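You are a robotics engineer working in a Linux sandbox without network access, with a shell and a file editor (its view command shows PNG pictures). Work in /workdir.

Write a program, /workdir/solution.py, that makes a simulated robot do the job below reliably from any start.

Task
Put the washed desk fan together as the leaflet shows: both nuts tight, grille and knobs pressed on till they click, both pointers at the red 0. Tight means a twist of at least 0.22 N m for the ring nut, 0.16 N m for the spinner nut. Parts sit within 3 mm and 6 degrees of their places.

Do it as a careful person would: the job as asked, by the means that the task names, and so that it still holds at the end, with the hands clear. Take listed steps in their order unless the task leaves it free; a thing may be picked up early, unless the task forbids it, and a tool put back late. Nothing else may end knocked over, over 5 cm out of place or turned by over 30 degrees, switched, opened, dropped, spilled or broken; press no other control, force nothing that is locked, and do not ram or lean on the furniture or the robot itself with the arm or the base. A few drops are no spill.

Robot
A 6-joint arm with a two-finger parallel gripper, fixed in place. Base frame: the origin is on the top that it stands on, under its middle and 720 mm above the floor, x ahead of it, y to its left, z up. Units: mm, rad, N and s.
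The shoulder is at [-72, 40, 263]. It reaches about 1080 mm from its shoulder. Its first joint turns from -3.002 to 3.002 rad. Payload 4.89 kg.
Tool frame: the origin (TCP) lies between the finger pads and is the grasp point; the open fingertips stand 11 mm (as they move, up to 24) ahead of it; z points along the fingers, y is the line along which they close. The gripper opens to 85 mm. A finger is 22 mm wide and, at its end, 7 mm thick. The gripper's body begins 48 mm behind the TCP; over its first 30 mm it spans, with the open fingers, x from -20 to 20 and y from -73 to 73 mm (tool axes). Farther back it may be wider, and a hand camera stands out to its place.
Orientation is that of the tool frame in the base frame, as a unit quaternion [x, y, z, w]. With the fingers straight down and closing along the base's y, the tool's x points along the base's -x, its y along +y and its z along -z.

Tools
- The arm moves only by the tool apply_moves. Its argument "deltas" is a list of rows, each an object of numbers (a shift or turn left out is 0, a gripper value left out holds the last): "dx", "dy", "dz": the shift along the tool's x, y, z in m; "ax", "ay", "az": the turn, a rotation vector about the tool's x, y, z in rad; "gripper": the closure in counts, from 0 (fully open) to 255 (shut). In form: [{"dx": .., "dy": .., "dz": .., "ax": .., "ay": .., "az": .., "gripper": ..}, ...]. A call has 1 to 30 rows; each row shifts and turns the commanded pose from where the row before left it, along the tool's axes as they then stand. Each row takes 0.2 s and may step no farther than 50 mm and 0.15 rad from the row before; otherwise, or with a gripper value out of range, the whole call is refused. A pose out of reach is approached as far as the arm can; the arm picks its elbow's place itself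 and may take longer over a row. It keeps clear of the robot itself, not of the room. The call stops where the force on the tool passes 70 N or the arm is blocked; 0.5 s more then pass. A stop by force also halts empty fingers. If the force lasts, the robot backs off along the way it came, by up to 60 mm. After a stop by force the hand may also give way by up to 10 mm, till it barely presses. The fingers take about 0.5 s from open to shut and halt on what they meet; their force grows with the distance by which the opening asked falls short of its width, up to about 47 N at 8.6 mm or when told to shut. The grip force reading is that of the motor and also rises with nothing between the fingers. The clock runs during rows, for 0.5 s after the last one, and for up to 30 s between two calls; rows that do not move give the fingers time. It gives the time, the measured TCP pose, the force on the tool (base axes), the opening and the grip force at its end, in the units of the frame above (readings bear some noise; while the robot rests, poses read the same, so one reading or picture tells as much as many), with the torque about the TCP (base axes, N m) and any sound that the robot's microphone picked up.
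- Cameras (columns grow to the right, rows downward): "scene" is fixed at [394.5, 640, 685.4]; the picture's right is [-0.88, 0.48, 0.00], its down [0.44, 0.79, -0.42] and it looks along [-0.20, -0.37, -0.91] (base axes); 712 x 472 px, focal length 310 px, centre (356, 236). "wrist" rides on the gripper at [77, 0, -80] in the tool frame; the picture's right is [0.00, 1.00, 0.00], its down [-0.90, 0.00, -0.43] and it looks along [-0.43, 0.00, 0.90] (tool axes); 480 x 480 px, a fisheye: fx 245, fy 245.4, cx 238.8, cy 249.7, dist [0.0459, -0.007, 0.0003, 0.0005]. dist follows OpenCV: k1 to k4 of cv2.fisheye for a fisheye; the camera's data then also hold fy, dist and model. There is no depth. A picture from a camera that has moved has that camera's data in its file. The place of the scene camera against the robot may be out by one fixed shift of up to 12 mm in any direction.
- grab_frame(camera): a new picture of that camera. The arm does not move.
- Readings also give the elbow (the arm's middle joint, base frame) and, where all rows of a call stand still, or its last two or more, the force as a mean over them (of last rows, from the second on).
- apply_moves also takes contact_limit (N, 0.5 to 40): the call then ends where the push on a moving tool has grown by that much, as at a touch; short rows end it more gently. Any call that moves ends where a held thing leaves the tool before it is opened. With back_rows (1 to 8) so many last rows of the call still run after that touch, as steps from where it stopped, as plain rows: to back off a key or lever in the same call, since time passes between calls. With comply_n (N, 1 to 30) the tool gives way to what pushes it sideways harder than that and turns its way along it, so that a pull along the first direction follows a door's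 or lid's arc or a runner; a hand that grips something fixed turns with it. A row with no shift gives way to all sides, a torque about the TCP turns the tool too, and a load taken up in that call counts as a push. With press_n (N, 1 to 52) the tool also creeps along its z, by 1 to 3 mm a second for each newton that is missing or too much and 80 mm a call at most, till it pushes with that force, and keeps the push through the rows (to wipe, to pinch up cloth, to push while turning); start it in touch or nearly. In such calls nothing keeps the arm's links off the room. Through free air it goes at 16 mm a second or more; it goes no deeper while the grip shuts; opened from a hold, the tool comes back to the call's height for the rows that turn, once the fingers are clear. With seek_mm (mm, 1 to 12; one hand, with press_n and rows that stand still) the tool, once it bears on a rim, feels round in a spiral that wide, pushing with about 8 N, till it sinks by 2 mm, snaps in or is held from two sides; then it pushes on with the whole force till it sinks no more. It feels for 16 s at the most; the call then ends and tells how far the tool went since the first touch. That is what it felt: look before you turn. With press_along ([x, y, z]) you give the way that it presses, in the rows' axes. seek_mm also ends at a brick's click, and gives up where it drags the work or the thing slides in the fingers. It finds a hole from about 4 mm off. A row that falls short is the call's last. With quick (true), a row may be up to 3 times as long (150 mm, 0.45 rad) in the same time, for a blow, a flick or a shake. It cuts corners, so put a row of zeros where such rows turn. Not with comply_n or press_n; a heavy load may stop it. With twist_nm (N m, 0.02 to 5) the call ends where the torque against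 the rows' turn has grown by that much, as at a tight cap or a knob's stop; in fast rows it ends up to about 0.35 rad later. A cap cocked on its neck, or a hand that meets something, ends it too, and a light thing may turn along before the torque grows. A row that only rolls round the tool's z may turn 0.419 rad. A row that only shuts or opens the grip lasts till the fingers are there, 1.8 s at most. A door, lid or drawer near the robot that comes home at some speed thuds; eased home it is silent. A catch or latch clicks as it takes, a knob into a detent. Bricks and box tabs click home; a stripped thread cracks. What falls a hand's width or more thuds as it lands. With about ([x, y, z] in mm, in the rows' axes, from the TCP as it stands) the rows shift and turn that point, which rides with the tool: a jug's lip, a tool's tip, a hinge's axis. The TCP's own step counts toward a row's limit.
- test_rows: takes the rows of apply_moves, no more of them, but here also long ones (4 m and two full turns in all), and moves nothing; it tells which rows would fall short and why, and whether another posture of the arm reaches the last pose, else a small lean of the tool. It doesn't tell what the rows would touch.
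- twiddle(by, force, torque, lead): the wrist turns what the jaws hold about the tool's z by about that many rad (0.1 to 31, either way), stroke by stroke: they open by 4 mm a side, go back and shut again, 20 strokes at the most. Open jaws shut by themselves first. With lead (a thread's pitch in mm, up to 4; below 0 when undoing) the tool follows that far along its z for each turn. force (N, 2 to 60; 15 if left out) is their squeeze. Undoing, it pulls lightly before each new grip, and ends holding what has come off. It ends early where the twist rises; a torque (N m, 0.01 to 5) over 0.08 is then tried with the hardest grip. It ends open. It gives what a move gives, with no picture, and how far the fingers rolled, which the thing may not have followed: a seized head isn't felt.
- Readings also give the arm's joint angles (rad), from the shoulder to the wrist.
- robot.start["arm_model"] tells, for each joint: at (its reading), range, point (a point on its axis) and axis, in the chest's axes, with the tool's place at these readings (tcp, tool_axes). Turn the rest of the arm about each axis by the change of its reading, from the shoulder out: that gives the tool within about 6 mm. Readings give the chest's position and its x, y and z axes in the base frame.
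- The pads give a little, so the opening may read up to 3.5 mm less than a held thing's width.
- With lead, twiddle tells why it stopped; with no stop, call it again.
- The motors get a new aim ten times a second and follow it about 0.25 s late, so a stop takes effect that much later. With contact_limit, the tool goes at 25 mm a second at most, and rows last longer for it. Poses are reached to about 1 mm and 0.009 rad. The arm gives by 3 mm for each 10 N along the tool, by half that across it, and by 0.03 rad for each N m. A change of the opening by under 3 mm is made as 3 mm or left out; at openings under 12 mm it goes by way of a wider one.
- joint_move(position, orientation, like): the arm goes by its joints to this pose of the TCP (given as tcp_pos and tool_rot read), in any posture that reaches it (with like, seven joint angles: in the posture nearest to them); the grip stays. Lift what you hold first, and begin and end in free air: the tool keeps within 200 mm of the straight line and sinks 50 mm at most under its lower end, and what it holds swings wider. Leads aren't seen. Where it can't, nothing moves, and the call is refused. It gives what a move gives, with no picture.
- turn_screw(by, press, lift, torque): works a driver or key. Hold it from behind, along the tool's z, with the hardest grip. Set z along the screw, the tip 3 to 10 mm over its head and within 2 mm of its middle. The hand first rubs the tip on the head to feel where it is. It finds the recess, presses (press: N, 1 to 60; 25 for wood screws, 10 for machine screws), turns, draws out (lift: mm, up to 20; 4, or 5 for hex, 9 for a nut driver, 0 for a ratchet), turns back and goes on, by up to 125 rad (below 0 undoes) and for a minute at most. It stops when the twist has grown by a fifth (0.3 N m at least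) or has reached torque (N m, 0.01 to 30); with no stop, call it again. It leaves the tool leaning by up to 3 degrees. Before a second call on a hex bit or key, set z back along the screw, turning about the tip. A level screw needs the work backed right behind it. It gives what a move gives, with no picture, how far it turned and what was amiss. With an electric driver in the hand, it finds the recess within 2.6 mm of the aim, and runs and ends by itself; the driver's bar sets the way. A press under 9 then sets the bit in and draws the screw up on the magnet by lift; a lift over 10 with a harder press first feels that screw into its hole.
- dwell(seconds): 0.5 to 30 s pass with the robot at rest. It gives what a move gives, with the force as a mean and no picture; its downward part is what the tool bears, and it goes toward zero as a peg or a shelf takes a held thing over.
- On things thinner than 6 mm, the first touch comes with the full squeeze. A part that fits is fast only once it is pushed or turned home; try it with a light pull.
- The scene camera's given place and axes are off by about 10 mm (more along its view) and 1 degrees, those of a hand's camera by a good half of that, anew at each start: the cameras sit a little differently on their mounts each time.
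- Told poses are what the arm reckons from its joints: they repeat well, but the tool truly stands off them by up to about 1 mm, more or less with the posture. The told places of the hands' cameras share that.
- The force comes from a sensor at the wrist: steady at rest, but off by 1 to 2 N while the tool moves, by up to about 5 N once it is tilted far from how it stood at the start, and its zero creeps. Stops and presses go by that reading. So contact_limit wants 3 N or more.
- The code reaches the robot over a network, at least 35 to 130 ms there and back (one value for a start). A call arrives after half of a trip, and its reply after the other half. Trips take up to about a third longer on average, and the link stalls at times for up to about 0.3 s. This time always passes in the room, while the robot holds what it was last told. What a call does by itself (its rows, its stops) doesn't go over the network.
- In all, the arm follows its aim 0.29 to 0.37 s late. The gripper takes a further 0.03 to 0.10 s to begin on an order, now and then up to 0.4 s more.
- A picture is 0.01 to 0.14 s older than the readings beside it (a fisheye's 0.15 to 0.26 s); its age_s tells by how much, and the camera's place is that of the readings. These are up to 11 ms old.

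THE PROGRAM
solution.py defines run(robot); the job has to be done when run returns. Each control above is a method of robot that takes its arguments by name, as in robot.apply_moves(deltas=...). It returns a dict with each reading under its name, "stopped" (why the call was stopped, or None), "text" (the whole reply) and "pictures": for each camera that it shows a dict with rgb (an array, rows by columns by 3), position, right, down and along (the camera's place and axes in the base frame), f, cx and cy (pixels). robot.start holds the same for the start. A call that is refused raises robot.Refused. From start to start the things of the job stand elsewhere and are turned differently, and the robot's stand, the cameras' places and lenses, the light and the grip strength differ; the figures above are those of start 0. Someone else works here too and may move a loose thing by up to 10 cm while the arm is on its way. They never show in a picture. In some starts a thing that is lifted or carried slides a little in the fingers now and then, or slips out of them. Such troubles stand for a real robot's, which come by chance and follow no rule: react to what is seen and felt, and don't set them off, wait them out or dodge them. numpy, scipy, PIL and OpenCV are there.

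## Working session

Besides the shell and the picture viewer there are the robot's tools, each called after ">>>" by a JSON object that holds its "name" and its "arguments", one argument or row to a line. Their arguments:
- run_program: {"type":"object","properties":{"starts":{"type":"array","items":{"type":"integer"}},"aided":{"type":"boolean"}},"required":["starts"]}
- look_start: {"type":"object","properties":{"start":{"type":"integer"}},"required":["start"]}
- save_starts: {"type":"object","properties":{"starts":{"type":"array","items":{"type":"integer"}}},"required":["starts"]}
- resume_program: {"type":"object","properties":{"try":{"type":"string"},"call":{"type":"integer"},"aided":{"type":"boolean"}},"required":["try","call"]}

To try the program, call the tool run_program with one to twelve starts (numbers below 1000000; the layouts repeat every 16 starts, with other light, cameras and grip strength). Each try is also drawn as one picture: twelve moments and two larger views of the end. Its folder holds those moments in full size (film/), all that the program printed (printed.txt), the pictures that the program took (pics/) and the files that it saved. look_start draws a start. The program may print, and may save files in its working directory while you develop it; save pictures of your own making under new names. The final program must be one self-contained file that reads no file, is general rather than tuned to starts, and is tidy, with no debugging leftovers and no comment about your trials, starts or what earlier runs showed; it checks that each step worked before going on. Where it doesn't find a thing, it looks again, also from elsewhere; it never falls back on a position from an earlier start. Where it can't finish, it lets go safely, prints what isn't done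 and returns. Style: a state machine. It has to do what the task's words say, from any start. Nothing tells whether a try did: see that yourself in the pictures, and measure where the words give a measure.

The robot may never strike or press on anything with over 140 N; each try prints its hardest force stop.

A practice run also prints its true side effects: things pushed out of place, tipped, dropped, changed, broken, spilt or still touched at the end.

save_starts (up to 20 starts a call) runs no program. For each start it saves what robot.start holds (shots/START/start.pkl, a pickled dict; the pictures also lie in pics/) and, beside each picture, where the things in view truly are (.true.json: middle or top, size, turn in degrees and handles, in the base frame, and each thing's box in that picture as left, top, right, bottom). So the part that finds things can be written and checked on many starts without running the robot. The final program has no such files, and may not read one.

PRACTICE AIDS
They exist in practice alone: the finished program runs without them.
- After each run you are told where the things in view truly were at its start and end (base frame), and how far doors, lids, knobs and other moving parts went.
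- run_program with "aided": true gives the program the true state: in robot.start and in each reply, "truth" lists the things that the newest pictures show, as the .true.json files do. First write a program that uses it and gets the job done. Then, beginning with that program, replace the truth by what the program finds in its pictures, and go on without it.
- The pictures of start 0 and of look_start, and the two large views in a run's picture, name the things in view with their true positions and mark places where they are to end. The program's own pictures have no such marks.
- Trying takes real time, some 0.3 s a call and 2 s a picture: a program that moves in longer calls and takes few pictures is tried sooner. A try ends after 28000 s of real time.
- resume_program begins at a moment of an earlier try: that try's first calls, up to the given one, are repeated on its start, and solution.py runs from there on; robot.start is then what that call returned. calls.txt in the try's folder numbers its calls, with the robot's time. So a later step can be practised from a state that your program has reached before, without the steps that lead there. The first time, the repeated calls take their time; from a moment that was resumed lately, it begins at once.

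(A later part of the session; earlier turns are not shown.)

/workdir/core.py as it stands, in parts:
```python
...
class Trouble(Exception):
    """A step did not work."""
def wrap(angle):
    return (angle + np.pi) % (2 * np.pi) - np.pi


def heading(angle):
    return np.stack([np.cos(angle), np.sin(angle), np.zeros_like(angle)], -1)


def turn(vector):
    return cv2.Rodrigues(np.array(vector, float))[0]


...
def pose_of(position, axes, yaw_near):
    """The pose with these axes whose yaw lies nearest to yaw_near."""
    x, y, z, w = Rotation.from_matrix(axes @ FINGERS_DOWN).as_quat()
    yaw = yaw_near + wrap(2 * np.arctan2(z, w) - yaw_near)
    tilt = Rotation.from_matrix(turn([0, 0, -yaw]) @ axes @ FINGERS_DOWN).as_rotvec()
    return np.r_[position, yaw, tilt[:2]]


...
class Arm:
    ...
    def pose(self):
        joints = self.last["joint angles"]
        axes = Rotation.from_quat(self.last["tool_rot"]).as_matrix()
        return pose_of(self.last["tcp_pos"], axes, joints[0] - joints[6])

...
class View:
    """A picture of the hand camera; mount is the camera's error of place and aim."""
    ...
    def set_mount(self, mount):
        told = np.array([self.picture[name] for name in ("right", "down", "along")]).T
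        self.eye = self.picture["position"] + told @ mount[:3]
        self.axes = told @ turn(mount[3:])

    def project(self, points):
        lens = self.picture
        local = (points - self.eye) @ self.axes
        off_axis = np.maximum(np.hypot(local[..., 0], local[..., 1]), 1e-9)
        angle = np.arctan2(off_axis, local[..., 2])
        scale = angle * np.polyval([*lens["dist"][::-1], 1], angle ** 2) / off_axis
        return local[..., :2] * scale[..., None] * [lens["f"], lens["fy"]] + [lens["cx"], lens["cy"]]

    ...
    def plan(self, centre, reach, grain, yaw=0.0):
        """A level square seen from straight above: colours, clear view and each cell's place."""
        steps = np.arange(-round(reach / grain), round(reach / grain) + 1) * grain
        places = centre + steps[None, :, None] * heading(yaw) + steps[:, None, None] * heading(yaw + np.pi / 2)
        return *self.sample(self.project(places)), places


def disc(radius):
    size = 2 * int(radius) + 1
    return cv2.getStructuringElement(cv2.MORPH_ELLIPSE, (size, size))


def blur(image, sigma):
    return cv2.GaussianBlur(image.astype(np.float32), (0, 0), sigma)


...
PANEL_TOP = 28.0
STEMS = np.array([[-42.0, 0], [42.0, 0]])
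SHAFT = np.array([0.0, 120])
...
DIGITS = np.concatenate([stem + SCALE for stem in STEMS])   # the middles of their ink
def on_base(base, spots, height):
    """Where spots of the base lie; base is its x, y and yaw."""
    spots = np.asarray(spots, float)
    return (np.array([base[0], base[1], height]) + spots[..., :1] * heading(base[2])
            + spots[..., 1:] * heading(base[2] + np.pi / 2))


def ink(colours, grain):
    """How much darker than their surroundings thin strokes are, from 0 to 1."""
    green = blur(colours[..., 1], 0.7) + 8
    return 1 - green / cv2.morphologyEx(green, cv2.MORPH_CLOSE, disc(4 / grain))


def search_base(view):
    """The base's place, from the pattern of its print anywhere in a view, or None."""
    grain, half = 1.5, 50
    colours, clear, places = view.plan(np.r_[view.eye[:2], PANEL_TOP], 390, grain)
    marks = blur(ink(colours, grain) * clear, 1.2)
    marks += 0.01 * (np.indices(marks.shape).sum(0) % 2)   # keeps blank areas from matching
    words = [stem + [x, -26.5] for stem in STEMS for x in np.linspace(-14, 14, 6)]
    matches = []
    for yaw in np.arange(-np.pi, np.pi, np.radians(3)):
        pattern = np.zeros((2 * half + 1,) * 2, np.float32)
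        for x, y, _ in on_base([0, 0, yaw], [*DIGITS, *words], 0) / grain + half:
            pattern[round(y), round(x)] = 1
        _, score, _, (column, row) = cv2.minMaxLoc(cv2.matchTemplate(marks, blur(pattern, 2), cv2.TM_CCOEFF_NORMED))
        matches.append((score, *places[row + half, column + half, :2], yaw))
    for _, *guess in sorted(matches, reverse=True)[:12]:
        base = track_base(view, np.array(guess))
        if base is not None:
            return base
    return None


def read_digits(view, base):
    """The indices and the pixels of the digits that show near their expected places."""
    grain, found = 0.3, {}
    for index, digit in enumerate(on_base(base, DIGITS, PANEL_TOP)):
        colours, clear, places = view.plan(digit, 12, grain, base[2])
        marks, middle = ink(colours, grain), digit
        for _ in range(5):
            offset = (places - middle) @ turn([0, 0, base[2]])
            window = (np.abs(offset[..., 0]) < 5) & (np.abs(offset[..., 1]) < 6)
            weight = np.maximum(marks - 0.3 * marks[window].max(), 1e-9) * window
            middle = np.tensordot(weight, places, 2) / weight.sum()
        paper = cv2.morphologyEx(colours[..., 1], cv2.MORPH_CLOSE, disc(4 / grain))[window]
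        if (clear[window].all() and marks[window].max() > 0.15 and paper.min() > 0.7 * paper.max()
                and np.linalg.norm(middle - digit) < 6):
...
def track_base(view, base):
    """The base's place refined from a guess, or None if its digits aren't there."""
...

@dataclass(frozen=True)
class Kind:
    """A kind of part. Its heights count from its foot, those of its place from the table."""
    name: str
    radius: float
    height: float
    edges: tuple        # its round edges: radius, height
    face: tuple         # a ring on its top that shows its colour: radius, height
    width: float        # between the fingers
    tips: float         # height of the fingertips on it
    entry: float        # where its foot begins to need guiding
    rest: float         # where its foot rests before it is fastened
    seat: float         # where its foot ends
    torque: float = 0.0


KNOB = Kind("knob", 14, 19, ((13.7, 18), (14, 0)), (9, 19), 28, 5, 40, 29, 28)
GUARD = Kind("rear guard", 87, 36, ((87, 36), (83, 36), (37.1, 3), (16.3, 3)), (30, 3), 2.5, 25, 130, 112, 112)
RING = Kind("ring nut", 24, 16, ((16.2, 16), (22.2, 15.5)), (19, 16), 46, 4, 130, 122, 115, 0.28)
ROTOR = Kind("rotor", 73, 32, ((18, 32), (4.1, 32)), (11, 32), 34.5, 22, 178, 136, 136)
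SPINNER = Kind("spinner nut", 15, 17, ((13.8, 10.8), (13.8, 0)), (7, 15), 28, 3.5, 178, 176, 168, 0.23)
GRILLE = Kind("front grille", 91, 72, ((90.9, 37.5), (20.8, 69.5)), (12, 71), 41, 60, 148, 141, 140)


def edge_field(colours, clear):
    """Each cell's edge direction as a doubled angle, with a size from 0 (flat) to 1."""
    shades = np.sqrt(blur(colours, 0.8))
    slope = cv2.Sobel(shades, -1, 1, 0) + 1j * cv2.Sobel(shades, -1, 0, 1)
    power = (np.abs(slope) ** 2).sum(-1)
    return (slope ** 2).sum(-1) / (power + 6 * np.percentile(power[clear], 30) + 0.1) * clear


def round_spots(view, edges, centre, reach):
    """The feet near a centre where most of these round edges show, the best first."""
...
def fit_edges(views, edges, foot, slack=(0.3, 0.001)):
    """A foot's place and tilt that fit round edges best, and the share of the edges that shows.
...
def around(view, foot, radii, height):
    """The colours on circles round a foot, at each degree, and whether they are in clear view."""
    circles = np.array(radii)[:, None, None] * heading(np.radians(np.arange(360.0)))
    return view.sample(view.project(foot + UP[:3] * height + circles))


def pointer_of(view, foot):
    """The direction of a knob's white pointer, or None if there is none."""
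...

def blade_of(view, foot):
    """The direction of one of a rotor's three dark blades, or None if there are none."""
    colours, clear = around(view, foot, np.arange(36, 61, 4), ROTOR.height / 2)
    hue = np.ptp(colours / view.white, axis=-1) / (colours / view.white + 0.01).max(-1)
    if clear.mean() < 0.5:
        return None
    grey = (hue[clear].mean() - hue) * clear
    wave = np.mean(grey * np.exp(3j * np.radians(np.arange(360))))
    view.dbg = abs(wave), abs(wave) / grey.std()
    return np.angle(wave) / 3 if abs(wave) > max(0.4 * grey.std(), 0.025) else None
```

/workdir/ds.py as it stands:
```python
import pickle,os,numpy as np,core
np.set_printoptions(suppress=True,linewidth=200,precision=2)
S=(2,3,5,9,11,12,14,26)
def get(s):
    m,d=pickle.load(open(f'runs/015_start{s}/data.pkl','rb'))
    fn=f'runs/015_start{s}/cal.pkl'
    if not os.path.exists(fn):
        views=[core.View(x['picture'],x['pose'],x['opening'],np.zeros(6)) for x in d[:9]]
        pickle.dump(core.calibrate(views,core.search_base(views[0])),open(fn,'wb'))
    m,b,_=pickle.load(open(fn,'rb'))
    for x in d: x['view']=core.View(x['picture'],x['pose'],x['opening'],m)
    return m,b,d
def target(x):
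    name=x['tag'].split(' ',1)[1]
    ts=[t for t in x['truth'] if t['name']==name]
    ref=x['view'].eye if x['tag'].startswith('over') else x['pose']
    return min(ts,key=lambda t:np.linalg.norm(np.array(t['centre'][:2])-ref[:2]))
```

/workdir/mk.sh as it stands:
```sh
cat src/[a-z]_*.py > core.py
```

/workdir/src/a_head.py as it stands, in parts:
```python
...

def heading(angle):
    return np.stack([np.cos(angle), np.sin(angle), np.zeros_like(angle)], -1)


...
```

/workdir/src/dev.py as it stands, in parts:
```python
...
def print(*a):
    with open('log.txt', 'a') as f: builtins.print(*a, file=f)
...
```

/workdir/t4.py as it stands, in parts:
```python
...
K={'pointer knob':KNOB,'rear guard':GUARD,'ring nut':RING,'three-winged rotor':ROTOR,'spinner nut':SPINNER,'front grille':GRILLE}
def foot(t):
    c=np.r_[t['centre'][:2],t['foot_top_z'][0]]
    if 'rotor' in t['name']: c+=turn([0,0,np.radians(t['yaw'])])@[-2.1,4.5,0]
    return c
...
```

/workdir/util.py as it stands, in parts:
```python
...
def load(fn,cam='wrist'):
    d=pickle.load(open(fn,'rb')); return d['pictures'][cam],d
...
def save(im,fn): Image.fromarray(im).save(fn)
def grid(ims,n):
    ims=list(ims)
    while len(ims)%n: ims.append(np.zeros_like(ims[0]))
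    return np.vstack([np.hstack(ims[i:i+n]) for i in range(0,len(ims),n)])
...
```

```bash
cd /workdir && cat > t5.py <<'E'
import ds,time,sys,numpy as np
from core import *
from t4 import K,foot
R={}
for s in ds.S:
    m,b,d=ds.get(s)
    white=np.median(d[0]['view'].plan(on_base(b,[0,0],28),20,1)[0],(0,1))
    for x in d:
        if not x['tag'].startswith(('over','hover')): continue
        v=x['view']; v.white=white; t=ds.target(x); k=K[t['name']]; f0=foot(t)
        if np.linalg.norm(f0[:2]-v.pose[:2])>20 and x['tag'][0]=='h': continue
        sp=round_spots(v,k.edges,f0,40)
        f,_,sh=fit_edges([v],k.edges,sp[0])
        c,cl=around(v,f,[k.face[0]],k.face[1]); c=c[cl]/white
        ex=[0,0,0]
        if k is KNOB:
            p=pointer_of(v,f); ex[0]=np.nan if p is None else np.degrees(wrap(p-np.radians(t['yaw']+90)))
            cc,cl=around(v,f,np.arange(7,12.1,.5),19); sh_=cc.min(-1).mean(0); ex[1]=sh_.max()/np.median(sh_)
        if k is ROTOR:
            p=blade_of(v,f); ex=[np.nan if p is None else np.degrees(wrap(3*(p-np.radians(t['yaw']+20))))/3,*v.dbg]
        R.setdefault((t['name'],x['tag'][0]),[]).append([sh,np.linalg.norm((f-f0)[:2]),*np.percentile(c[:,1],[15,85]),np.median(c[:,0]/c[:,1]),np.median(c[:,2]/c[:,1]),*ex])
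print('share err g15 g85 r/g b/g ex')
for k,v in sorted(R.items()): print(k,np.min(v,0),np.max(v,0))
m,b,d=ds.get(2); v=d[0]['view'];white=np.median(v.plan(on_base(b,[0,0],28),20,1)[0],(0,1))
for n,p in dict(wood=(240,30),blue=(120,200),teal=(340,120),floor=(240,330)).items():
    c=np.median(v.rgb[p[1]-5:p[1]+5,p[0]-5:p[0]+5],(0,1))/white; print(n,c[1],c[0]/c[1],c[2]/c[1])
E
python t5.py
```

```text
share err g15 g85 r/g b/g ex
('front grille', 'h') [0.58 0.12 0.25 0.33 0.99 0.96 0.   0.   0.  ] [0.85 0.64 0.4  0.49 1.04 1.02 0.   0.   0.  ]
('front grille', 'o') [0.68 0.12 0.31 0.39 1.01 0.95 0.   0.   0.  ] [0.77 0.77 0.4  0.56 1.07 1.   0.   0.   0.  ]
('pointer knob', 'h') [ 0.41  0.2   0.07  0.15  0.93  0.94 -0.8   2.34  0.  ] [0.77 1.71 0.24 0.48 1.09 1.1  2.53 6.84 0.  ]
('pointer knob', 'o') [ 0.57  0.13  0.16  0.2   1.01  0.96 -2.79  3.15  0.  ] [1.   1.35 0.22 0.43 1.08 1.   2.78 4.92 0.  ]
('rear guard', 'h') [0.87 0.17 0.64 0.73 0.96 1.01 0.   0.   0.  ] [0.98 0.7  0.81 0.9  0.99 1.04 0.   0.   0.  ]
('rear guard', 'o') [0.97 0.13 0.71 0.86 0.99 0.99 0.   0.   0.  ] [0.99 1.05 1.   1.19 1.02 1.02 0.   0.   0.  ]
('ring nut', 'h') [0.65 0.07 0.3  0.41 0.94 1.04 0.   0.   0.  ] [0.77 0.8  0.48 0.58 0.97 1.07 0.   0.   0.  ]
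('ring nut', 'o') [0.69 0.16 0.45 0.52 0.97 1.01 0.   0.   0.  ] [0.77 0.68 0.63 0.68 1.01 1.05 0.   0.   0.  ]
('spinner nut', 'h') [0.61 0.17 0.31 0.33 1.55 0.42 0.   0.   0.  ] [0.84 0.94 0.45 0.52 1.77 0.61 0.   0.   0.  ]
('spinner nut', 'o') [0.76 0.16 0.22 0.31 1.61 0.5  0.   0.   0.  ] [0.92 0.77 0.35 0.44 1.73 0.57 0.   0.   0.  ]
('three-winged rotor', 'h') [0.81 0.24 0.18 0.24 0.95 0.92  nan 0.03 0.34] [0.99 1.19 0.43 0.63 1.07 1.07  nan 0.07 0.55]
('three-winged rotor', 'o') [ 0.57  0.05  0.2   0.24  1.01  0.91 -5.87  0.04  0.47] [ 0.87  1.01  0.37  0.42  1.08  0.95 -3.79  0.08  0.6 ]
wood 0.7427454 1.1729715 0.77926886
blue 0.7427454 0.8296628 1.1607859
teal 0.65704405 0.6791542 0.9864385
floor 0.4970681 0.97254366 1.0067422
```

```bash
cd /workdir && cat >> ds.py <<'E'
import cv2
def over(v,edges,f,w,size=380,tilt=(0,0),gain=1.6):
    q=v.project(f+[0,0,edges[0][1]/2]); s=size/(2*w)
    M=np.array([[s,0,size/2-s*q[0]],[0,s,size/2-s*q[1]]])
    im=cv2.warpAffine(np.clip(v.rgb*gain,0,255).astype(np.uint8),M,(size,size),flags=cv2.INTER_CUBIC)
    for r,h in edges:
        a=np.linspace(0,2*np.pi,36 if r<40 else 90)
        for k in v.project(f+(r*core.heading(a)+[0,0,h])@core.turn([*tilt,0]).T)*s+M[:,2]: cv2.circle(im,(int(round(k[0])),int(round(k[1]))),1,(255,0,0),-1)
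    return im
E
cat > v5.py <<'E'
import ds,util,numpy as np
from core import *
from t4 import K,foot
ims=[]
for s in (3,9,11,14):
    m,b,d=ds.get(s)
    for a,x in zip(d,d[1:]):
        if x['tag']=='hover pointer knob':
            t=ds.target(x); f0=foot(t)
            f,_,sh=fit_edges([a['view']],((14,17),),f0)
            g,_,sh2=fit_edges([x['view']],KNOB.edges,f0)
            print(f-f0,sh,turn([0,0,-x['pose'][3]])@(g-f),sh2)
            ims.append(ds.over(x['view'],((14,17),(14,0)),f,38))
util.save(util.grid(ims,4),'pics/v5.png')
E
python v5.py
```

```text
[-0.31  0.89 -0.07] 0.5789473684210527 [ 0.05  0.51 -0.04] 0.5686274509803921
[ 0.89  0.61 -0.07] 0.5526315789473685 [-0.02 -0.81 -0.  ] 0.46153846153846156
[ 0.04  0.12 -0.07] 0.5 [ 0.66 -0.62 -0.01] 0.5769230769230769
[-0.24 -0.33 -0.08] 0.5526315789473685 [ 1.7   0.31 -0.01] 0.5192307692307693
[-0.1   0.13 -0.03] 0.5526315789473685 [-0.74 -0.05 -0.06] 0.42
[ 0.89 -0.6  -0.02] 0.631578947368421 [-0.43 -0.14 -0.03] 0.6538461538461539
[-0.3  -0.5  -0.03] 0.5789473684210527 [ 0.06  0.44 -0.08] 0.43137254901960786
[ 1.03 -0.04 -0.07] 0.5263157894736842 [-0.17  0.83 -0.08] 0.5294117647058824
```

View /workdir/pics/v5.png

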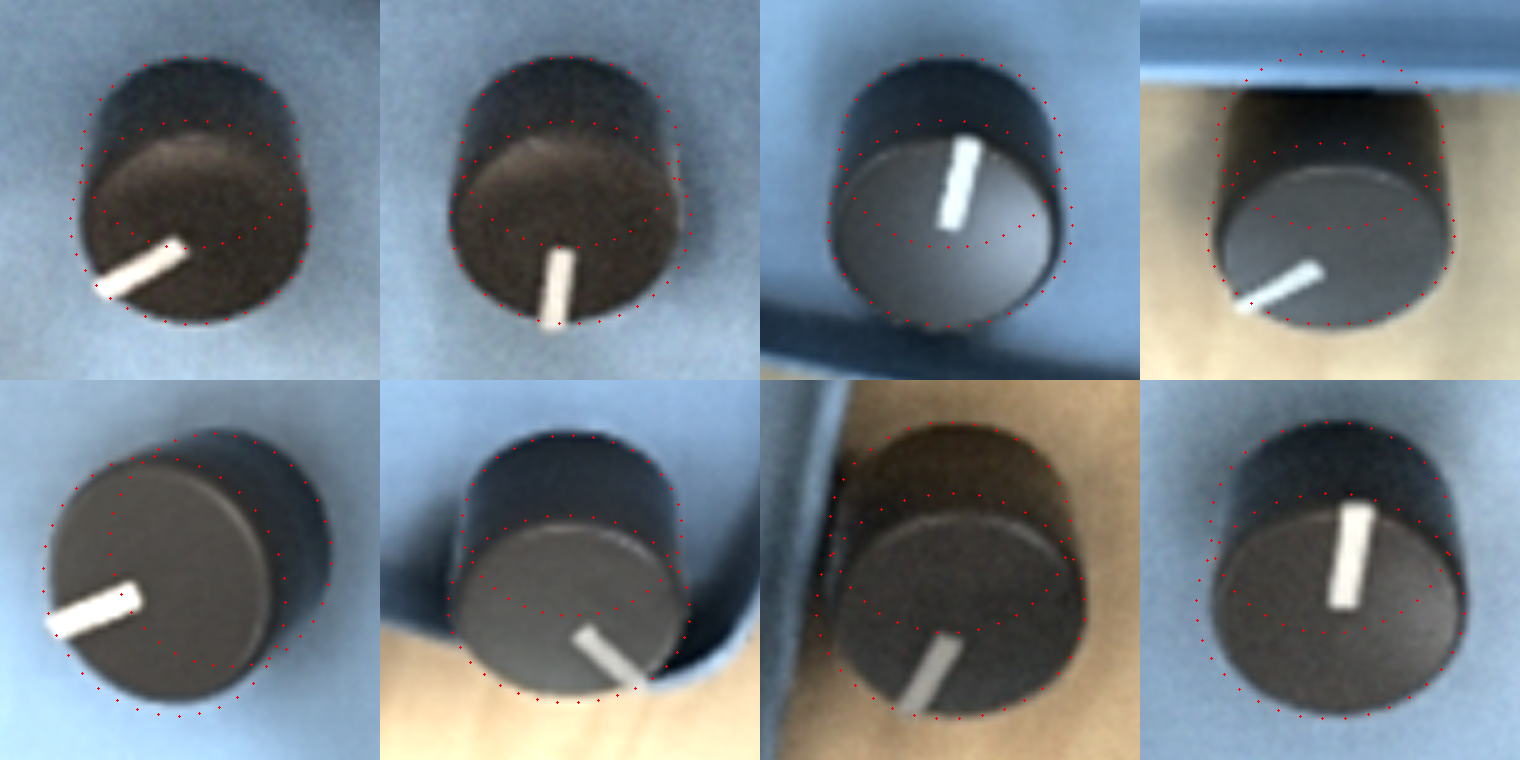

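```bash
cd /workdir && cat > t6.py <<'E'
import ds,util,numpy as np,itertools
from core import *
from t4 import K,foot
L={}
for s in ds.S:
    m,b,d=ds.get(s)
    for a,x in zip(d,d[1:]):
        if x['tag'].startswith('hover') and ds.target(x)['centre']==ds.target(a)['centre']: L.setdefault(x['tag'][6:],[]).append((foot(ds.target(x)),a['view'],x['view']))
def ev(n,E):
    o=[]
    for f0,a,h in L[n]:
        f,_,s1=fit_edges([a],E,f0); g,_,s2=fit_edges([h],E,f0); k,_,s3=fit_edges([a,h],E,f0+[0,0,1],(20,.001))
        o.append([s1,s2,*(turn([0,0,-h.pose[3]])@(g-f))[:2],k[2]-f0[2]])
    print(n,E,np.mean(o,0),np.std(o,0)[2:])
for E in [((13.1,17.8),(13.7,0)),((13.3,17.5),(13.7,0)),((13.0,18),(13.5,0)),((13.2,17.5),(13.4,0))]: ev('pointer knob',E)
for E in [((13.8,10.8),(13.8,0)),((13.8,11),(13.4,0))]: ev('spinner nut',E)
for E in [RING.edges,((16.2,16),),((16.2,16),(21.5,16))]: ev('ring nut',E)
for E in [GRILLE.edges,((90.9,37.5),(20.8,68)),((90.9,37.5),(20.8,70.5))]: ev('front grille',E)
ev('rear guard',GUARD.edges); ev('three-winged rotor',ROTOR.edges)
E
python t6.py
```

```text
pointer knob ((13.1, 17.8), (13.7, 0)) [ 0.88  0.76 -0.13 -0.06  0.2 ] [0.27 0.28 0.44]
pointer knob ((13.3, 17.5), (13.7, 0)) [ 0.89  0.74 -0.07 -0.02  0.02] [0.37 0.24 0.52]
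pointer knob ((13.0, 18), (13.5, 0)) [ 0.85  0.76 -0.32 -0.08  0.26] [0.27 0.32 0.34]
pointer knob ((13.2, 17.5), (13.4, 0)) [ 0.88  0.72 -0.25 -0.03  0.25] [0.33 0.26 0.43]
spinner nut ((13.8, 10.8), (13.8, 0)) [ 0.83  0.72 -0.19 -0.19 -0.03] [0.24 0.23 0.39]
spinner nut ((13.8, 11), (13.4, 0)) [ 0.85  0.71 -0.37 -0.15 -0.07] [0.25 0.23 0.4 ]
ring nut ((16.2, 16), (22.2, 15.5)) [ 0.72  0.7  -0.14 -0.02 -0.74] [0.3  0.15 0.36]
ring nut ((16.2, 16),) [ 0.98  1.   -0.09 -0.02 -0.63] [0.29 0.14 0.39]
ring nut ((16.2, 16), (21.5, 16)) [ 0.75  0.69 -0.25 -0.01 -0.62] [0.23 0.11 0.32]
front grille ((90.9, 37.5), (20.8, 69.5)) [ 0.72  0.74 -0.13  0.13 -0.29] [0.16 0.16 0.09]
front grille ((90.9, 37.5), (20.8, 68)) [ 0.72  0.76  0.04  0.15 -0.08] [0.17 0.17 0.19]
front grille ((90.9, 37.5), (20.8, 70.5)) [ 0.72  0.66 -0.17  0.08 -0.46] [0.17 0.14 0.26]
rear guard ((87, 36), (83, 36), (37.1, 3), (16.3, 3)) [ 0.98  0.93  0.04 -0.01  0.08] [0.27 0.25 0.78]
three-winged rotor ((18, 32), (4.1, 32)) [ 0.73  0.9  -0.17  0.03 -0.27] [0.29 0.31 0.34]
```

```bash
cd /workdir && python - <<'E'
s=open('src/e_parts.py').read()
a=s.index('@dataclass'); b=s.index('def edge_field')
s=s[:a]+'''@dataclass(frozen=True)
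class Kind:
    """A kind of part. Its own heights count from its foot, those of its place from the table."""
    name: str
    radius: float
    height: float
    edges: tuple        # its round edges: radius, height
    face: tuple         # a circle on its top that shows its colour: radius, height
    shade: tuple        # the least and the most brightness there, white being 1
    width: float        # between the fingers
    tips: float         # the height of the fingertips on it
    entry: float        # where its foot begins to need guiding
    rest: float         # where its foot rests before it is fastened
    seat: float         # where its foot ends
    tint: tuple = (1, 1, 1)
    torque: float = 0.0


KNOB = Kind("knob", 14, 19, edges=((13.2, 17.7), (13.7, 0)), face=(9, 18), shade=(0, 0.55),
            width=28, tips=5, entry=40, rest=29, seat=28)
GUARD = Kind("rear guard", 87, 36, edges=((87, 36), (83, 36), (37.1, 3), (16.3, 3)), face=(31, 3), shade=(0.4, 2),
             width=2.5, tips=25, entry=130, rest=112, seat=112)
RING = Kind("ring nut", 24, 16, edges=((16.2, 15.5), (21.8, 15.2)), face=(19, 15.5), shade=(0.15, 0.85),
            width=46, tips=4, entry=130, rest=122, seat=115, tint=(0.98, 1, 1.04), torque=0.28)
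ROTOR = Kind("rotor", 73, 32, edges=((18, 31.8), (4.1, 31.8)), face=(11, 32), shade=(0, 0.7),
             width=34.5, tips=22, entry=178, rest=136, seat=136)
SPINNER = Kind("spinner nut", 15, 17, edges=((13.8, 10.8), (13.8, 0)), face=(7, 15), shade=(0.1, 0.8),
               width=28, tips=3.5, entry=178, rest=176, seat=168, tint=(1.65, 1, 0.52), torque=0.23)
GRILLE = Kind("front grille", 91, 72, edges=((90.9, 37.5), (20.8, 68.3)), face=(12, 71), shade=(0, 0.7),
              width=41, tips=60, entry=148, rest=141, seat=140)


'''+s[b:]
a=s.index('def blade_of')
s=s[:a]+'''def blade_of(view, foot):
    """The direction of one of a rotor's three grey blades, or None if there are none."""
    colours, clear = around(view, foot, np.arange(36, 61, 4), ROTOR.height / 2)
    if clear.mean() < 0.4:
        return None
    paint = np.ptp(colours / view.white, axis=-1) + 0.2 * (colours / view.white).max(-1)
    grey = (paint[clear].mean() - paint) * clear
    wave = np.mean(grey * np.exp(3j * np.radians(np.arange(360))))
    return np.angle(wave) / 3 if abs(wave) > max(0.4 * grey.std(), 0.015) * clear.mean() else None


def looks_like(view, kind, foot):
    """Whether what stands at a place has the colour and the marks of a kind of part."""
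    colours, clear = around(view, foot, [kind.face[0]], kind.face[1])
    colours = (colours[clear] + 4) / view.white
    tinted = np.linalg.norm(np.log(colours / colours[:, 1:2] / kind.tint), axis=1) < (0.4 if kind is SPINNER else 0.17)
    if np.sum(tinted & (colours[:, 1] > kind.shade[0]) & (colours[:, 1] < kind.shade[1])) < max(0.65 * clear.sum(), 100):
        return False
    if kind is KNOB:
        ground, clear = around(view, foot, [24], kind.height / 2)
        apart = (ground / view.white).max(-1)[clear] > 1.15 * np.percentile(colours[:, 1], 25)
        return apart.sum() > 0.8 * clear.sum() and pointer_of(view, foot) is not None
    return kind is not ROTOR or blade_of(view, foot) is not None


def find_parts(view, kind, centre, reach):
    """The feet of the parts of a kind that a view shows near a centre, the clearest first."""
    feet = []
    for spot in round_spots(view, kind.edges, centre, reach)[:60 if kind is KNOB else 10]:
        if looks_like(view, kind, spot):
            foot, _, share = fit_edges([view], kind.edges, spot)
            view.shares.append(share)
            if share > 0.42 and all(np.linalg.norm(foot - other) > 1.5 * kind.radius for other in feet):
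                feet.append(foot)
            else: view.shares.pop()
    return feet


'''
open('src/e_parts.py','w').write(s)
E
sh mk.sh; cat > t7.py <<'E'
import ds,time,sys,numpy as np
from core import *
from t4 import K,foot
from multiprocessing import Pool
def one(s):
    m,b,d=ds.get(s); out=[]
    white=np.median(d[0]['view'].plan(on_base(b,[0,0],28),20,1)[0],(0,1))
    for i,x in enumerate(d):
        if x['tag']=='cal': continue
        v=x['view']; v.white=white
        for n,k in K.items():
            T=[foot(t) for t in x['truth'] if t['name']==n]; v.shares=[]
            F=find_parts(v,k,np.r_[v.eye[:2],4],.7*v.eye[2])
            for f,sh in zip(F,v.shares):
                e=min([np.linalg.norm(f[:2]-t[:2]) for t in T]+[999])
                near=min(x['truth'],key=lambda t:np.linalg.norm(f[:2]-t['centre'][:2])+999*('tray' in t['name']))
                out.append((n,'ok' if e<8 else 'FP',s,i,round(sh,2),near['name'][:9],int(np.linalg.norm(f[:2]-near['centre'][:2]))))
            for t in T:
                if not any(np.linalg.norm(f[:2]-t[:2])<8 for f in F) and np.linalg.norm(t[:2]-v.eye[:2])<.62*v.eye[2] and around(v,t,[k.face[0]],k.face[1])[1].all(): out.append((n,'MISS',s,i,x['tag']))
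    return out
cv2.setNumThreads(1)
R=sum(Pool(2).map(one,ds.S),[])
for n in K:
    print(n,'ok',len([r for r in R if r[:2]==(n,'ok')]),np.sort([r[4] for r in R if r[:2]==(n,'ok')])[:6])
    for w in ('FP','MISS'):
        L=[' '.join(map(str,r[2:])) for r in R if r[:2]==(n,w)]; print('   ',w,len(L),L[:14])
E
python t7.py
```

```text
pointer knob ok 66 [0.45 0.55 0.56 0.61 0.67 0.67]
    FP 4 ['9 12 0.49 front gri 44', '11 17 0.69 rear guar 55', '26 12 0.53 front gri 42', '26 15 0.49 rear guar 54']
    MISS 2 ['5 7 survey', '14 18 hover pointer knob']
rear guard ok 28 [0.61 0.71 0.72 0.78 0.82 0.82]
    FP 0 []
    MISS 0 []
ring nut ok 44 [0.62 0.64 0.65 0.66 0.66 0.66]
    FP 39 ['2 0 0.47 three-win 48', '2 0 0.47 rear guar 58', '2 7 0.44 rear guar 50', '2 12 0.43 front gri 55', '2 17 0.46 rear guar 57', '2 21 0.42 rear guar 60', '3 0 0.44 three-win 50', '3 0 0.49 desk fan  61', '3 0 0.44 three-win 6', '3 7 0.47 rear guar 46', '3 8 0.45 three-win 47', '3 11 0.44 three-win 18', '3 14 0.51 three-win 60', '3 16 0.45 desk fan  52']
    MISS 0 []
three-winged rotor ok 39 [0.56 0.6  0.66 0.67 0.67 0.69]
    FP 5 ['2 18 0.45 rear guar 73', '2 22 0.46 pointer k 181', '5 12 0.54 front gri 48', '11 21 0.5 pointer k 51', '14 15 0.45 rear guar 75']
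    MISS 0 []
spinner nut ok 32 [0.53 0.59 0.6  0.62 0.63 0.63]
    FP 0 []
    MISS 0 []
front grille ok 24 [0.6  0.61 0.67 0.68 0.69 0.7 ]
    FP 2 ['26 13 0.44 three-win 34', '26 14 0.43 three-win 36']
    MISS 0 []
```

```bash
cd /workdir && python - <<'E'
s=open('src/e_parts.py').read()
a=s.index('def looks_like')
s=s[:a]+'''def looks_like(view, kind, foot):
    """Whether what stands at a place has the colour and the marks of a kind of part."""
    colours, clear = around(view, foot, [kind.face[0], kind.radius + 9], kind.face[1])
    colours = (colours + 4) / view.white
    shade = colours[..., 1]
    off_tint = np.linalg.norm(np.log(colours / shade[..., None] / kind.tint), axis=-1)
    alike = clear & (off_tint < (0.4 if kind is SPINNER else 0.17)) & (shade > kind.shade[0]) & (shade < kind.shade[1])
    if alike[0].sum() < max(0.65 * clear[0].sum(), 100):
        return False
    blends = np.linalg.norm(np.log(colours[1] / np.median(colours[0, alike[0]], 0)), axis=-1) < 0.25
    if kind.radius < 30 and np.sum(alike[1] & blends) > 0.3 * clear[1].sum():
        return False
    mark = {KNOB: pointer_of, ROTOR: blade_of}.get(kind)
    return mark is None or mark(view, foot) is not None


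def find_parts(view, kind, centre, reach):
    """The feet of the parts of a kind that a view shows near a centre, the clearest first."""
    spots = round_spots(view, kind.edges, centre, reach)[:40 if kind is KNOB else 8]
    fits = [fit_edges([view], kind.edges, spot) for spot in spots if looks_like(view, kind, spot)]
    feet = []
    for foot, _, share in sorted(fits, key=lambda fit: -fit[2]):
        if share > (0.42 if kind.radius < 20 else 0.53) and all(distance(foot, other) > kind.radius for other in feet):
            feet.append(foot); view.shares.append(share)
    return feet


'''
open('src/e_parts.py','w').write(s)
s=open('src/a_head.py').read()
s=s.replace('''def heading(''','''def distance(one, other):
    """How far apart two places are, seen from above."""
    return np.hypot(one[0] - other[0], one[1] - other[1])


def heading(''')
open('src/a_head.py','w').write(s)
E
sh mk.sh; python t7.py
```

```text
pointer knob ok 66 [0.45 0.55 0.56 0.61 0.67 0.67]
    FP 9 ['3 12 0.51 front gri 69', '5 12 0.48 front gri 63', '9 12 0.49 front gri 44', '11 17 0.69 rear guar 55', '12 12 0.53 front gri 60', '12 12 0.45 front gri 69', '26 8 0.54 front gri 89', '26 12 0.53 front gri 42', '26 15 0.49 rear guar 54']
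    MISS 2 ['5 7 survey', '14 18 hover pointer knob']
rear guard ok 28 [0.61 0.71 0.72 0.78 0.82 0.82]
    FP 0 []
    MISS 0 []
ring nut ok 42 [0.62 0.64 0.65 0.66 0.66 0.66]
    FP 0 []
    MISS 1 ['11 17 over pointer knob']
three-winged rotor ok 39 [0.56 0.6  0.66 0.67 0.67 0.69]
    FP 0 []
    MISS 0 []
spinner nut ok 32 [0.53 0.59 0.6  0.62 0.63 0.63]
    FP 0 []
    MISS 0 []
front grille ok 24 [0.6  0.61 0.67 0.68 0.69 0.7 ]
    FP 0 []
    MISS 0 []
```

```bash
cd /workdir && cat >> ds.py <<'E'
import util
def old(fn):
    p,d=util.load('runs/'+fn+'.pkl'); l=d['last']; j=l['joint angles']
    pose=core.pose_of(l['tcp_pos'],core.Rotation.from_quat(l['tool_rot']).as_matrix(),j[0]-j[6])
    return core.View(p,pose,l['width'],np.load('m8.npy')),[t for t in d['truth'] if 'foot_top_z' in t]
def truebase(T):
    t=[t for t in T if 'fan base' in t['name']][0]; y=np.radians(t['yaw'])
    return np.r_[core.on_base([*t['centre'][:2],y],[0,-85.8],0)[:2],y]
E
cat > v6.py <<'E'
import ds,util,numpy as np
from core import *
ims=[];ims2=[]
for fn in ['005_start8/k0_over','005_start8/k0_done','005_start8/k1_over','005_start8/k1_done','009_start8/g_over','009_start8/g_near']:
    v,T=ds.old(fn); b=ds.truebase(T)
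    print(fn,turn([0,0,-b[2]])@(v.eye-np.r_[b[:2],0]),read_digits(v,b)[0],track_base(v,b),b)
    im,cl,_=v.plan(on_base(b,[5,0],28),75,.4,b[2]); ims.append(np.clip(im,0,255).astype(np.uint8)[::-1][:370,:370])
    if 'g_' in fn: ims2.append(ds.over(v,((38,111),(16,130),(4,178)),on_base(b,SHAFT,0),75,370,gain=1))
util.save(util.grid(ims+ims2,4),'pics/v6.png')
E
python v6.py
```

```text
005_start8/k0_over [ 27.81  -2.42 162.69] [0, 1, 2, 3, 4, 5, 6, 7] [453.68 434.53   3.12] [453.5  434.79   3.12]
005_start8/k0_done [ 28.12  -2.28 168.32] [2, 4, 5, 6, 7] None [453.5  434.79   3.12]
005_start8/k1_over [112.02  -3.86 161.6 ] [4, 5, 6, 7] None [453.5  434.79   3.12]
005_start8/k1_done [114.99  -1.32 167.76] [0, 2, 6] None [453.5  434.79   3.12]
009_start8/g_over [ 71.31  33.66 313.39] [0, 2, 4, 6] None [453.5  434.79   3.12]
009_start8/g_near [ 76.18  35.65 248.99] [0, 2, 6] None [453.5  434.79   3.12]
```

View /workdir/pics/v6.png

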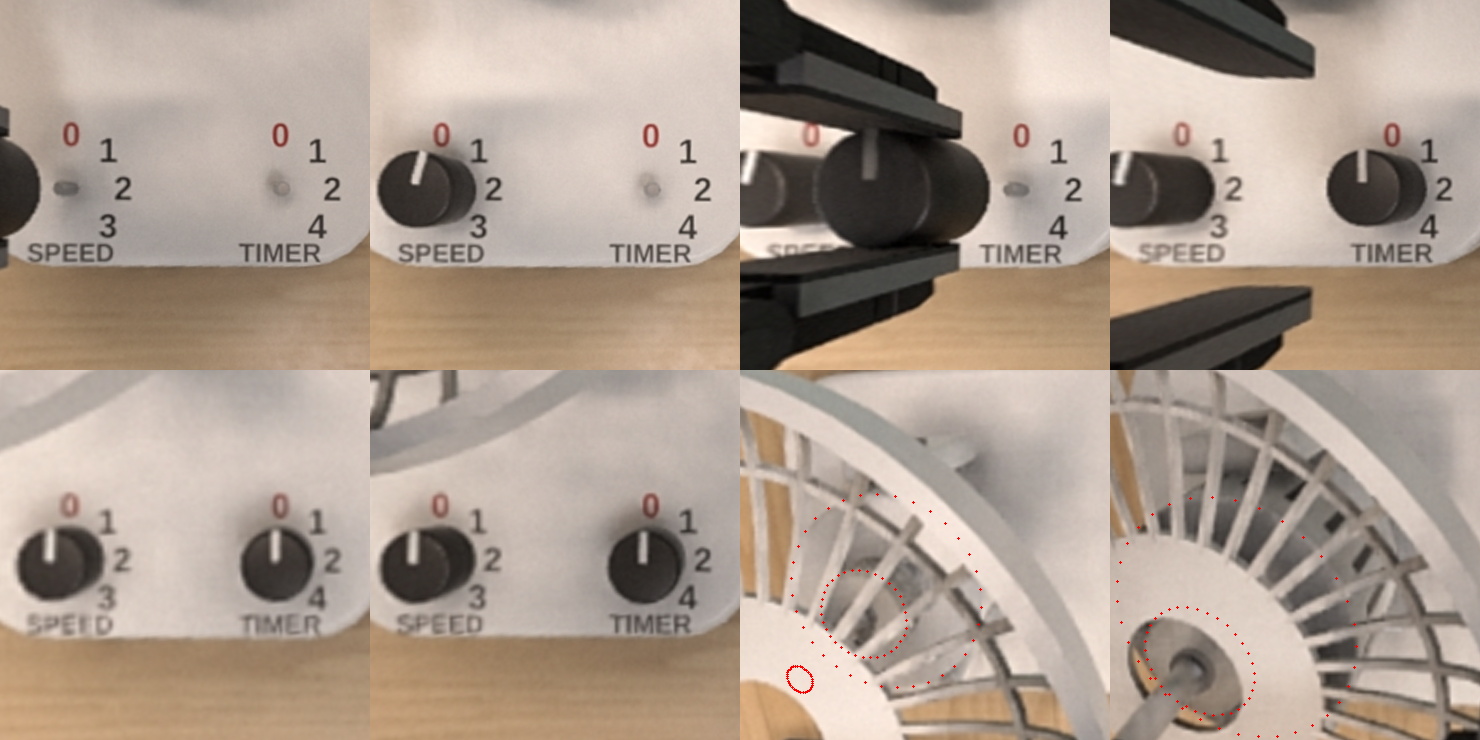

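```bash
cd /workdir && python - <<'E'
s=open('src/d_base.py').read()
a=s.index('def ink'); 
s=s[:a]+'''def ink(colours, grain):
    """How much darker than the paper round them thin strokes are, from 0 to 1, and that paper."""
    green = blur(colours[..., 1], 0.7) + 8
    paper = cv2.morphologyEx(green, cv2.MORPH_CLOSE, disc(4 / grain))
    return 1 - green / paper, paper


def search_base(view):
    """The base's place, from the pattern of its print anywhere in a view, or None."""
    grain, half = 1.5, 50
    colours, clear, places = view.plan(np.r_[view.eye[:2], PANEL_TOP], view.eye[2], grain)
    marks, paper = ink(colours, grain)
    marks = blur(marks * clear * (paper > 0.6 * cv2.dilate(paper, disc(15 / grain))), 1.2)
    marks += 0.01 * (np.indices(marks.shape).sum(0) % 2)   # keeps blank areas from matching
    words = [stem + [x, -26.5] for stem in STEMS for x in np.linspace(-14, 14, 6)]
    matches = []
    for yaw in np.arange(-np.pi, np.pi, np.radians(3)):
        pattern = np.zeros((2 * half + 1,) * 2, np.float32)
        for x, y, _ in on_base([0, 0, yaw], [*DIGITS, *words], 0) / grain + half:
            pattern[round(y), round(x)] = 1
        _, score, _, (column, row) = cv2.minMaxLoc(cv2.matchTemplate(marks, blur(pattern, 2), cv2.TM_CCOEFF_NORMED))
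        matches.append((score, *places[row + half, column + half, :2], yaw))
    for _, *guess in sorted(matches, reverse=True)[:12]:
        base = track_base(view, np.array(guess))
        if base is not None:
            return base
    return None


def read_digits(view, base):
    """The indices and the pixels of the digits that show near their expected places."""
    grain, found = 0.3, {}
    for index, digit in enumerate(on_base(base, DIGITS, PANEL_TOP)):
        colours, clear, places = view.plan(digit, 12, grain, base[2])
        (marks, paper), middle = ink(colours, grain), digit
        bright = paper > 0.55 * np.percentile(paper, 80)
        for _ in range(5):
            offset = (places - middle) @ turn([0, 0, base[2]])
            spread = np.hypot(offset[..., 0] / 5.2, offset[..., 1] / 6.5)
            strokes = marks * bright * (spread < 1)
            weight = np.maximum(strokes - 0.3 * strokes.max(), 1e-9)
            middle = np.tensordot(weight, places, 2) / weight.sum()
        if (clear & bright)[spread < 0.7].all() and strokes.max() > 0.15 and distance(middle, digit) < 6:
            found[index] = view.project(middle)
    return list(found), np.array(list(found.values()))


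def digit_errors(view, base, digits, height=PANEL_TOP):
    indices, pixels = digits
    return (view.project(on_base(base, DIGITS[indices], height)) - pixels).ravel()


def track_base(view, base):
    """The base's place refined from a guess, or None if its digits aren't there."""
    for _ in range(2):
        digits = read_digits(view, base)
        if len(digits[0]) < 6:
            return None
        base = least_squares(lambda guess: digit_errors(view, guess, digits), base, loss="soft_l1", f_scale=0.2).x
    loose = least_squares(lambda guess: digit_errors(view, guess, digits, guess[3]), np.r_[base, PANEL_TOP])
    return base if np.sqrt(np.mean(loose.fun ** 2)) < 0.5 else None


def calibrate(views):
    """The camera's mount and the base's place that fit all views."""
    guesses = [search_base(view) for view in views]
    if sum(guess is not None for guess in guesses) < len(views) - 2:
        raise Trouble("the base's scales can't be read")
    state = np.r_[np.zeros(6), next(guess for guess in guesses if guess is not None)]
    for _ in range(2):
        seen = [(view, read_digits(view, guess)) for view, guess in zip(views, guesses) if guess is not None]

        def errors(state):
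            for view in views:
                view.set_mount(state[:6])
            return np.concatenate([state[:6] * [0.02, 0.02, 0.01, 10, 10, 10]]
                                  + [digit_errors(view, state[6:], digits) for view, digits in seen if digits[0]])

        state = least_squares(errors, state, loss="soft_l1", f_scale=0.4, x_scale="jac").x
        error = np.sqrt(np.mean(errors(state) ** 2))
        guesses = [state[6:]] * len(views)
    if error > 0.6:
        raise Trouble("the views of the base disagree")
    return state[:6], state[6:]


'''
open('src/d_base.py','w').write(s)
E
sh mk.sh; cat > t8.py <<'E'
import ds,util,numpy as np,time
from core import *
for fn in ['005_start8/k0_over','005_start8/k0_done','005_start8/k1_over','005_start8/k1_done','005_start8/g_over','005_start8/g_near','009_start8/g_over','009_start8/g_near','009_start8/g_touch','009_start8/g_done']:
    v,T=ds.old(fn); b=ds.truebase(T); t=track_base(v,b); t0=time.time(); s=search_base(v)
    print(fn,read_digits(v,b)[0],t,None if t is None else on_base(t,SHAFT,0)[:2],s,round(time.time()-t0,2))
for fn in ['009_start8/g_done','009_start8/r_over','009_start8/r_near','009_start8/r_touch','010_start8/r_done','010_start8/o_over','010_start8/o_near','010_start8/o_done','010_start8/s_over','010_start8/s_near']:
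    v,T=ds.old(fn); g=[t for t in T if 'guard' in t['name']][0]
    sp=round_spots(v,GUARD.edges[:2],np.r_[np.array(g['centre'][:2])+[30,20],112],130)[0]
    print(fn,g['centre'],fit_edges([v],GUARD.edges[:2],sp)[::2],fit_edges([v],GUARD.edges[:2],sp,(10,.1)),v.pose[2].round())
import pickle
m,d=pickle.load(open('runs/016_start8/data.pkl','rb'))
for x in d:
    if x['tag'] in('f_over','f_near','f_done','f_lift'):
        v=View(x['picture'],x['pose'],x['opening'],np.load('m8.npy'))
        sp=round_spots(v,GUARD.edges[:2],np.r_[v.pose[:2],112],130)[0]; print(x['tag'],fit_edges([v],GUARD.edges[:2],sp)[::2],fit_edges([v],GUARD.edges[:2],np.r_[537,272,112])[::2])
        g=[t for t in x['truth'] if 'grille' in t['name']][0]; f=np.r_[g['centre'][:2],g['foot_top_z'][0]]
        print('    ',f,fit_edges([v],GRILLE.edges,f,(5,.1)))
E
python t8.py
```

```text
005_start8/k0_over [0, 1, 2, 3, 4, 5, 6, 7] [453.69 434.52   3.12] [451.21 314.55] [453.69 434.52  -3.16] 0.13
005_start8/k0_done [0, 1, 2, 3, 4, 5, 6, 7] [453.5  434.74   3.12] [450.99 314.77] [453.5  434.74  -3.16] 0.12
005_start8/k1_over [0, 4, 5, 6, 7] None None None 0.25
005_start8/k1_done [0, 1, 2, 3, 4, 5, 6, 7] [453.07 434.69   3.12] [450.84 314.71] None 0.24
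005_start8/g_over [0, 1, 2, 3, 4, 5, 6, 7] [453.8  434.94   3.12] [451.59 314.96] [453.8  434.94  -3.16] 0.3
005_start8/g_near [0, 1, 2, 3, 4, 5, 6, 7] [453.26 434.88   3.12] [450.98 314.91] [453.26 434.88  -3.16] 0.26
009_start8/g_over [0, 1, 2, 3, 4, 5, 6, 7] [453.88 435.4    3.12] [451.7  315.41] [453.88 435.39  -3.16] 0.27
009_start8/g_near [0, 1, 2, 3, 4, 5, 6, 7] [453.67 435.03   3.12] [451.5  315.05] [453.67 435.03  -3.16] 0.22
009_start8/g_touch [0, 1, 2, 3, 5, 6, 7] [453.43 434.6    3.12] [451.22 314.62] [453.43 434.6   -3.16] 0.25
009_start8/g_done [0, 1, 2, 3, 4, 5, 6, 7] [453.47 435.3    3.13] [451.49 315.31] None 0.41
009_start8/g_done [451.0, 315.0, 130.0] (array([450.96, 315.42, 111.01]), np.float64(0.8153846153846154)) (array([450.99, 315.2 , 110.52]), array([ 0.01, -0.  ]), np.float64(0.7794871794871795)) 250.0
009_start8/r_over [451.0, 315.0, 130.0] (array([451.25, 315.42, 111.57]), np.float64(0.819672131147541)) (array([451.26, 315.4 , 111.39]), array([ 0., -0.]), np.float64(0.8087431693989071)) 219.0
009_start8/r_near [451.0, 315.0, 130.0] (array([451.12, 315.27, 111.55]), np.float64(0.9459459459459459)) (array([451.1 , 315.19, 111.49]), array([ 0., -0.]), np.float64(0.9455782312925171)) 161.0
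009_start8/r_touch [451.0, 315.0, 130.0] (array([451.07, 315.29, 111.46]), np.float64(1.0)) (array([451.07, 315.17, 111.42]), array([ 0., -0.]), np.float64(1.0)) 148.0
010_start8/r_done [447.0, 313.0, 130.0] (array([447.06, 313.03, 111.55]), np.float64(0.9205607476635514)) (array([447.07, 313.04, 111.44]), array([0., 0.]), np.float64(0.9112149532710281)) 250.0
010_start8/o_over [447.0, 313.0, 130.0] (array([447.24, 313.38, 111.89]), np.float64(0.45595854922279794)) (array([446.8 , 313.74, 111.6 ]), array([0.02, 0.02]), np.float64(0.46113989637305697)) 259.0
010_start8/o_near [447.0, 313.0, 130.0] (array([447.36, 312.83, 111.75]), np.float64(0.572972972972973)) (array([447.74, 312.63, 111.75]), array([-0.02, -0.02]), np.float64(0.5913978494623656)) 227.0
010_start8/o_done [447.0, 313.0, 130.0] (array([447.3 , 313.21, 111.54]), np.float64(0.914572864321608)) (array([447.28, 313.18, 111.26]), array([0., 0.]), np.float64(0.8542713567839196)) 260.0
010_start8/s_over [447.0, 313.0, 130.0] (array([447.45, 313.09, 111.55]), np.float64(0.8817204301075269)) (array([447.39, 313.09, 111.36]), array([0., 0.]), np.float64(0.8823529411764706)) 240.0
010_start8/s_near [447.0, 313.0, 130.0] (array([447.21, 312.9 , 111.38]), np.float64(0.9770114942528736)) (array([447.21, 312.88, 111.21]), array([ 0., -0.]), np.float64(0.9827586206896551)) 208.0
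f_lift (array([ 85.32, 283.25, 112.11]), np.float64(0.13761467889908258)) (array([537., 272., 112.]), np.float64(0.0))
     [130. 267.  43.] (array([130.07, 267.65,  43.18]), array([0., 0.]), np.float64(0.7807017543859649))
f_over (array([536.71, 272.76, 111.71]), np.float64(0.48792270531400966)) (array([536.72, 272.77, 111.7 ]), np.float64(0.4855769230769231))
     [537. 272. 206.] (array([536.3 , 271.93, 205.05]), array([-0.02, -0.  ]), np.float64(0.6666666666666666))
f_near (array([536.59, 272.5 , 111.86]), np.float64(0.5026737967914439)) (array([536.61, 272.51, 111.85]), np.float64(0.48663101604278075))
     [537. 272. 160.] (array([536.59, 271.98, 160.49]), array([-0.  ,  0.01]), np.float64(0.782608695652174))
f_done (array([536.63, 271.06, 111.97]), np.float64(0.4009433962264151)) (array([536.65, 271.04, 111.96]), np.float64(0.4386792452830189))
     [537. 272. 140.] (array([537.05, 272.49, 139.95]), array([0., 0.]), np.float64(0.8380281690140845))
```

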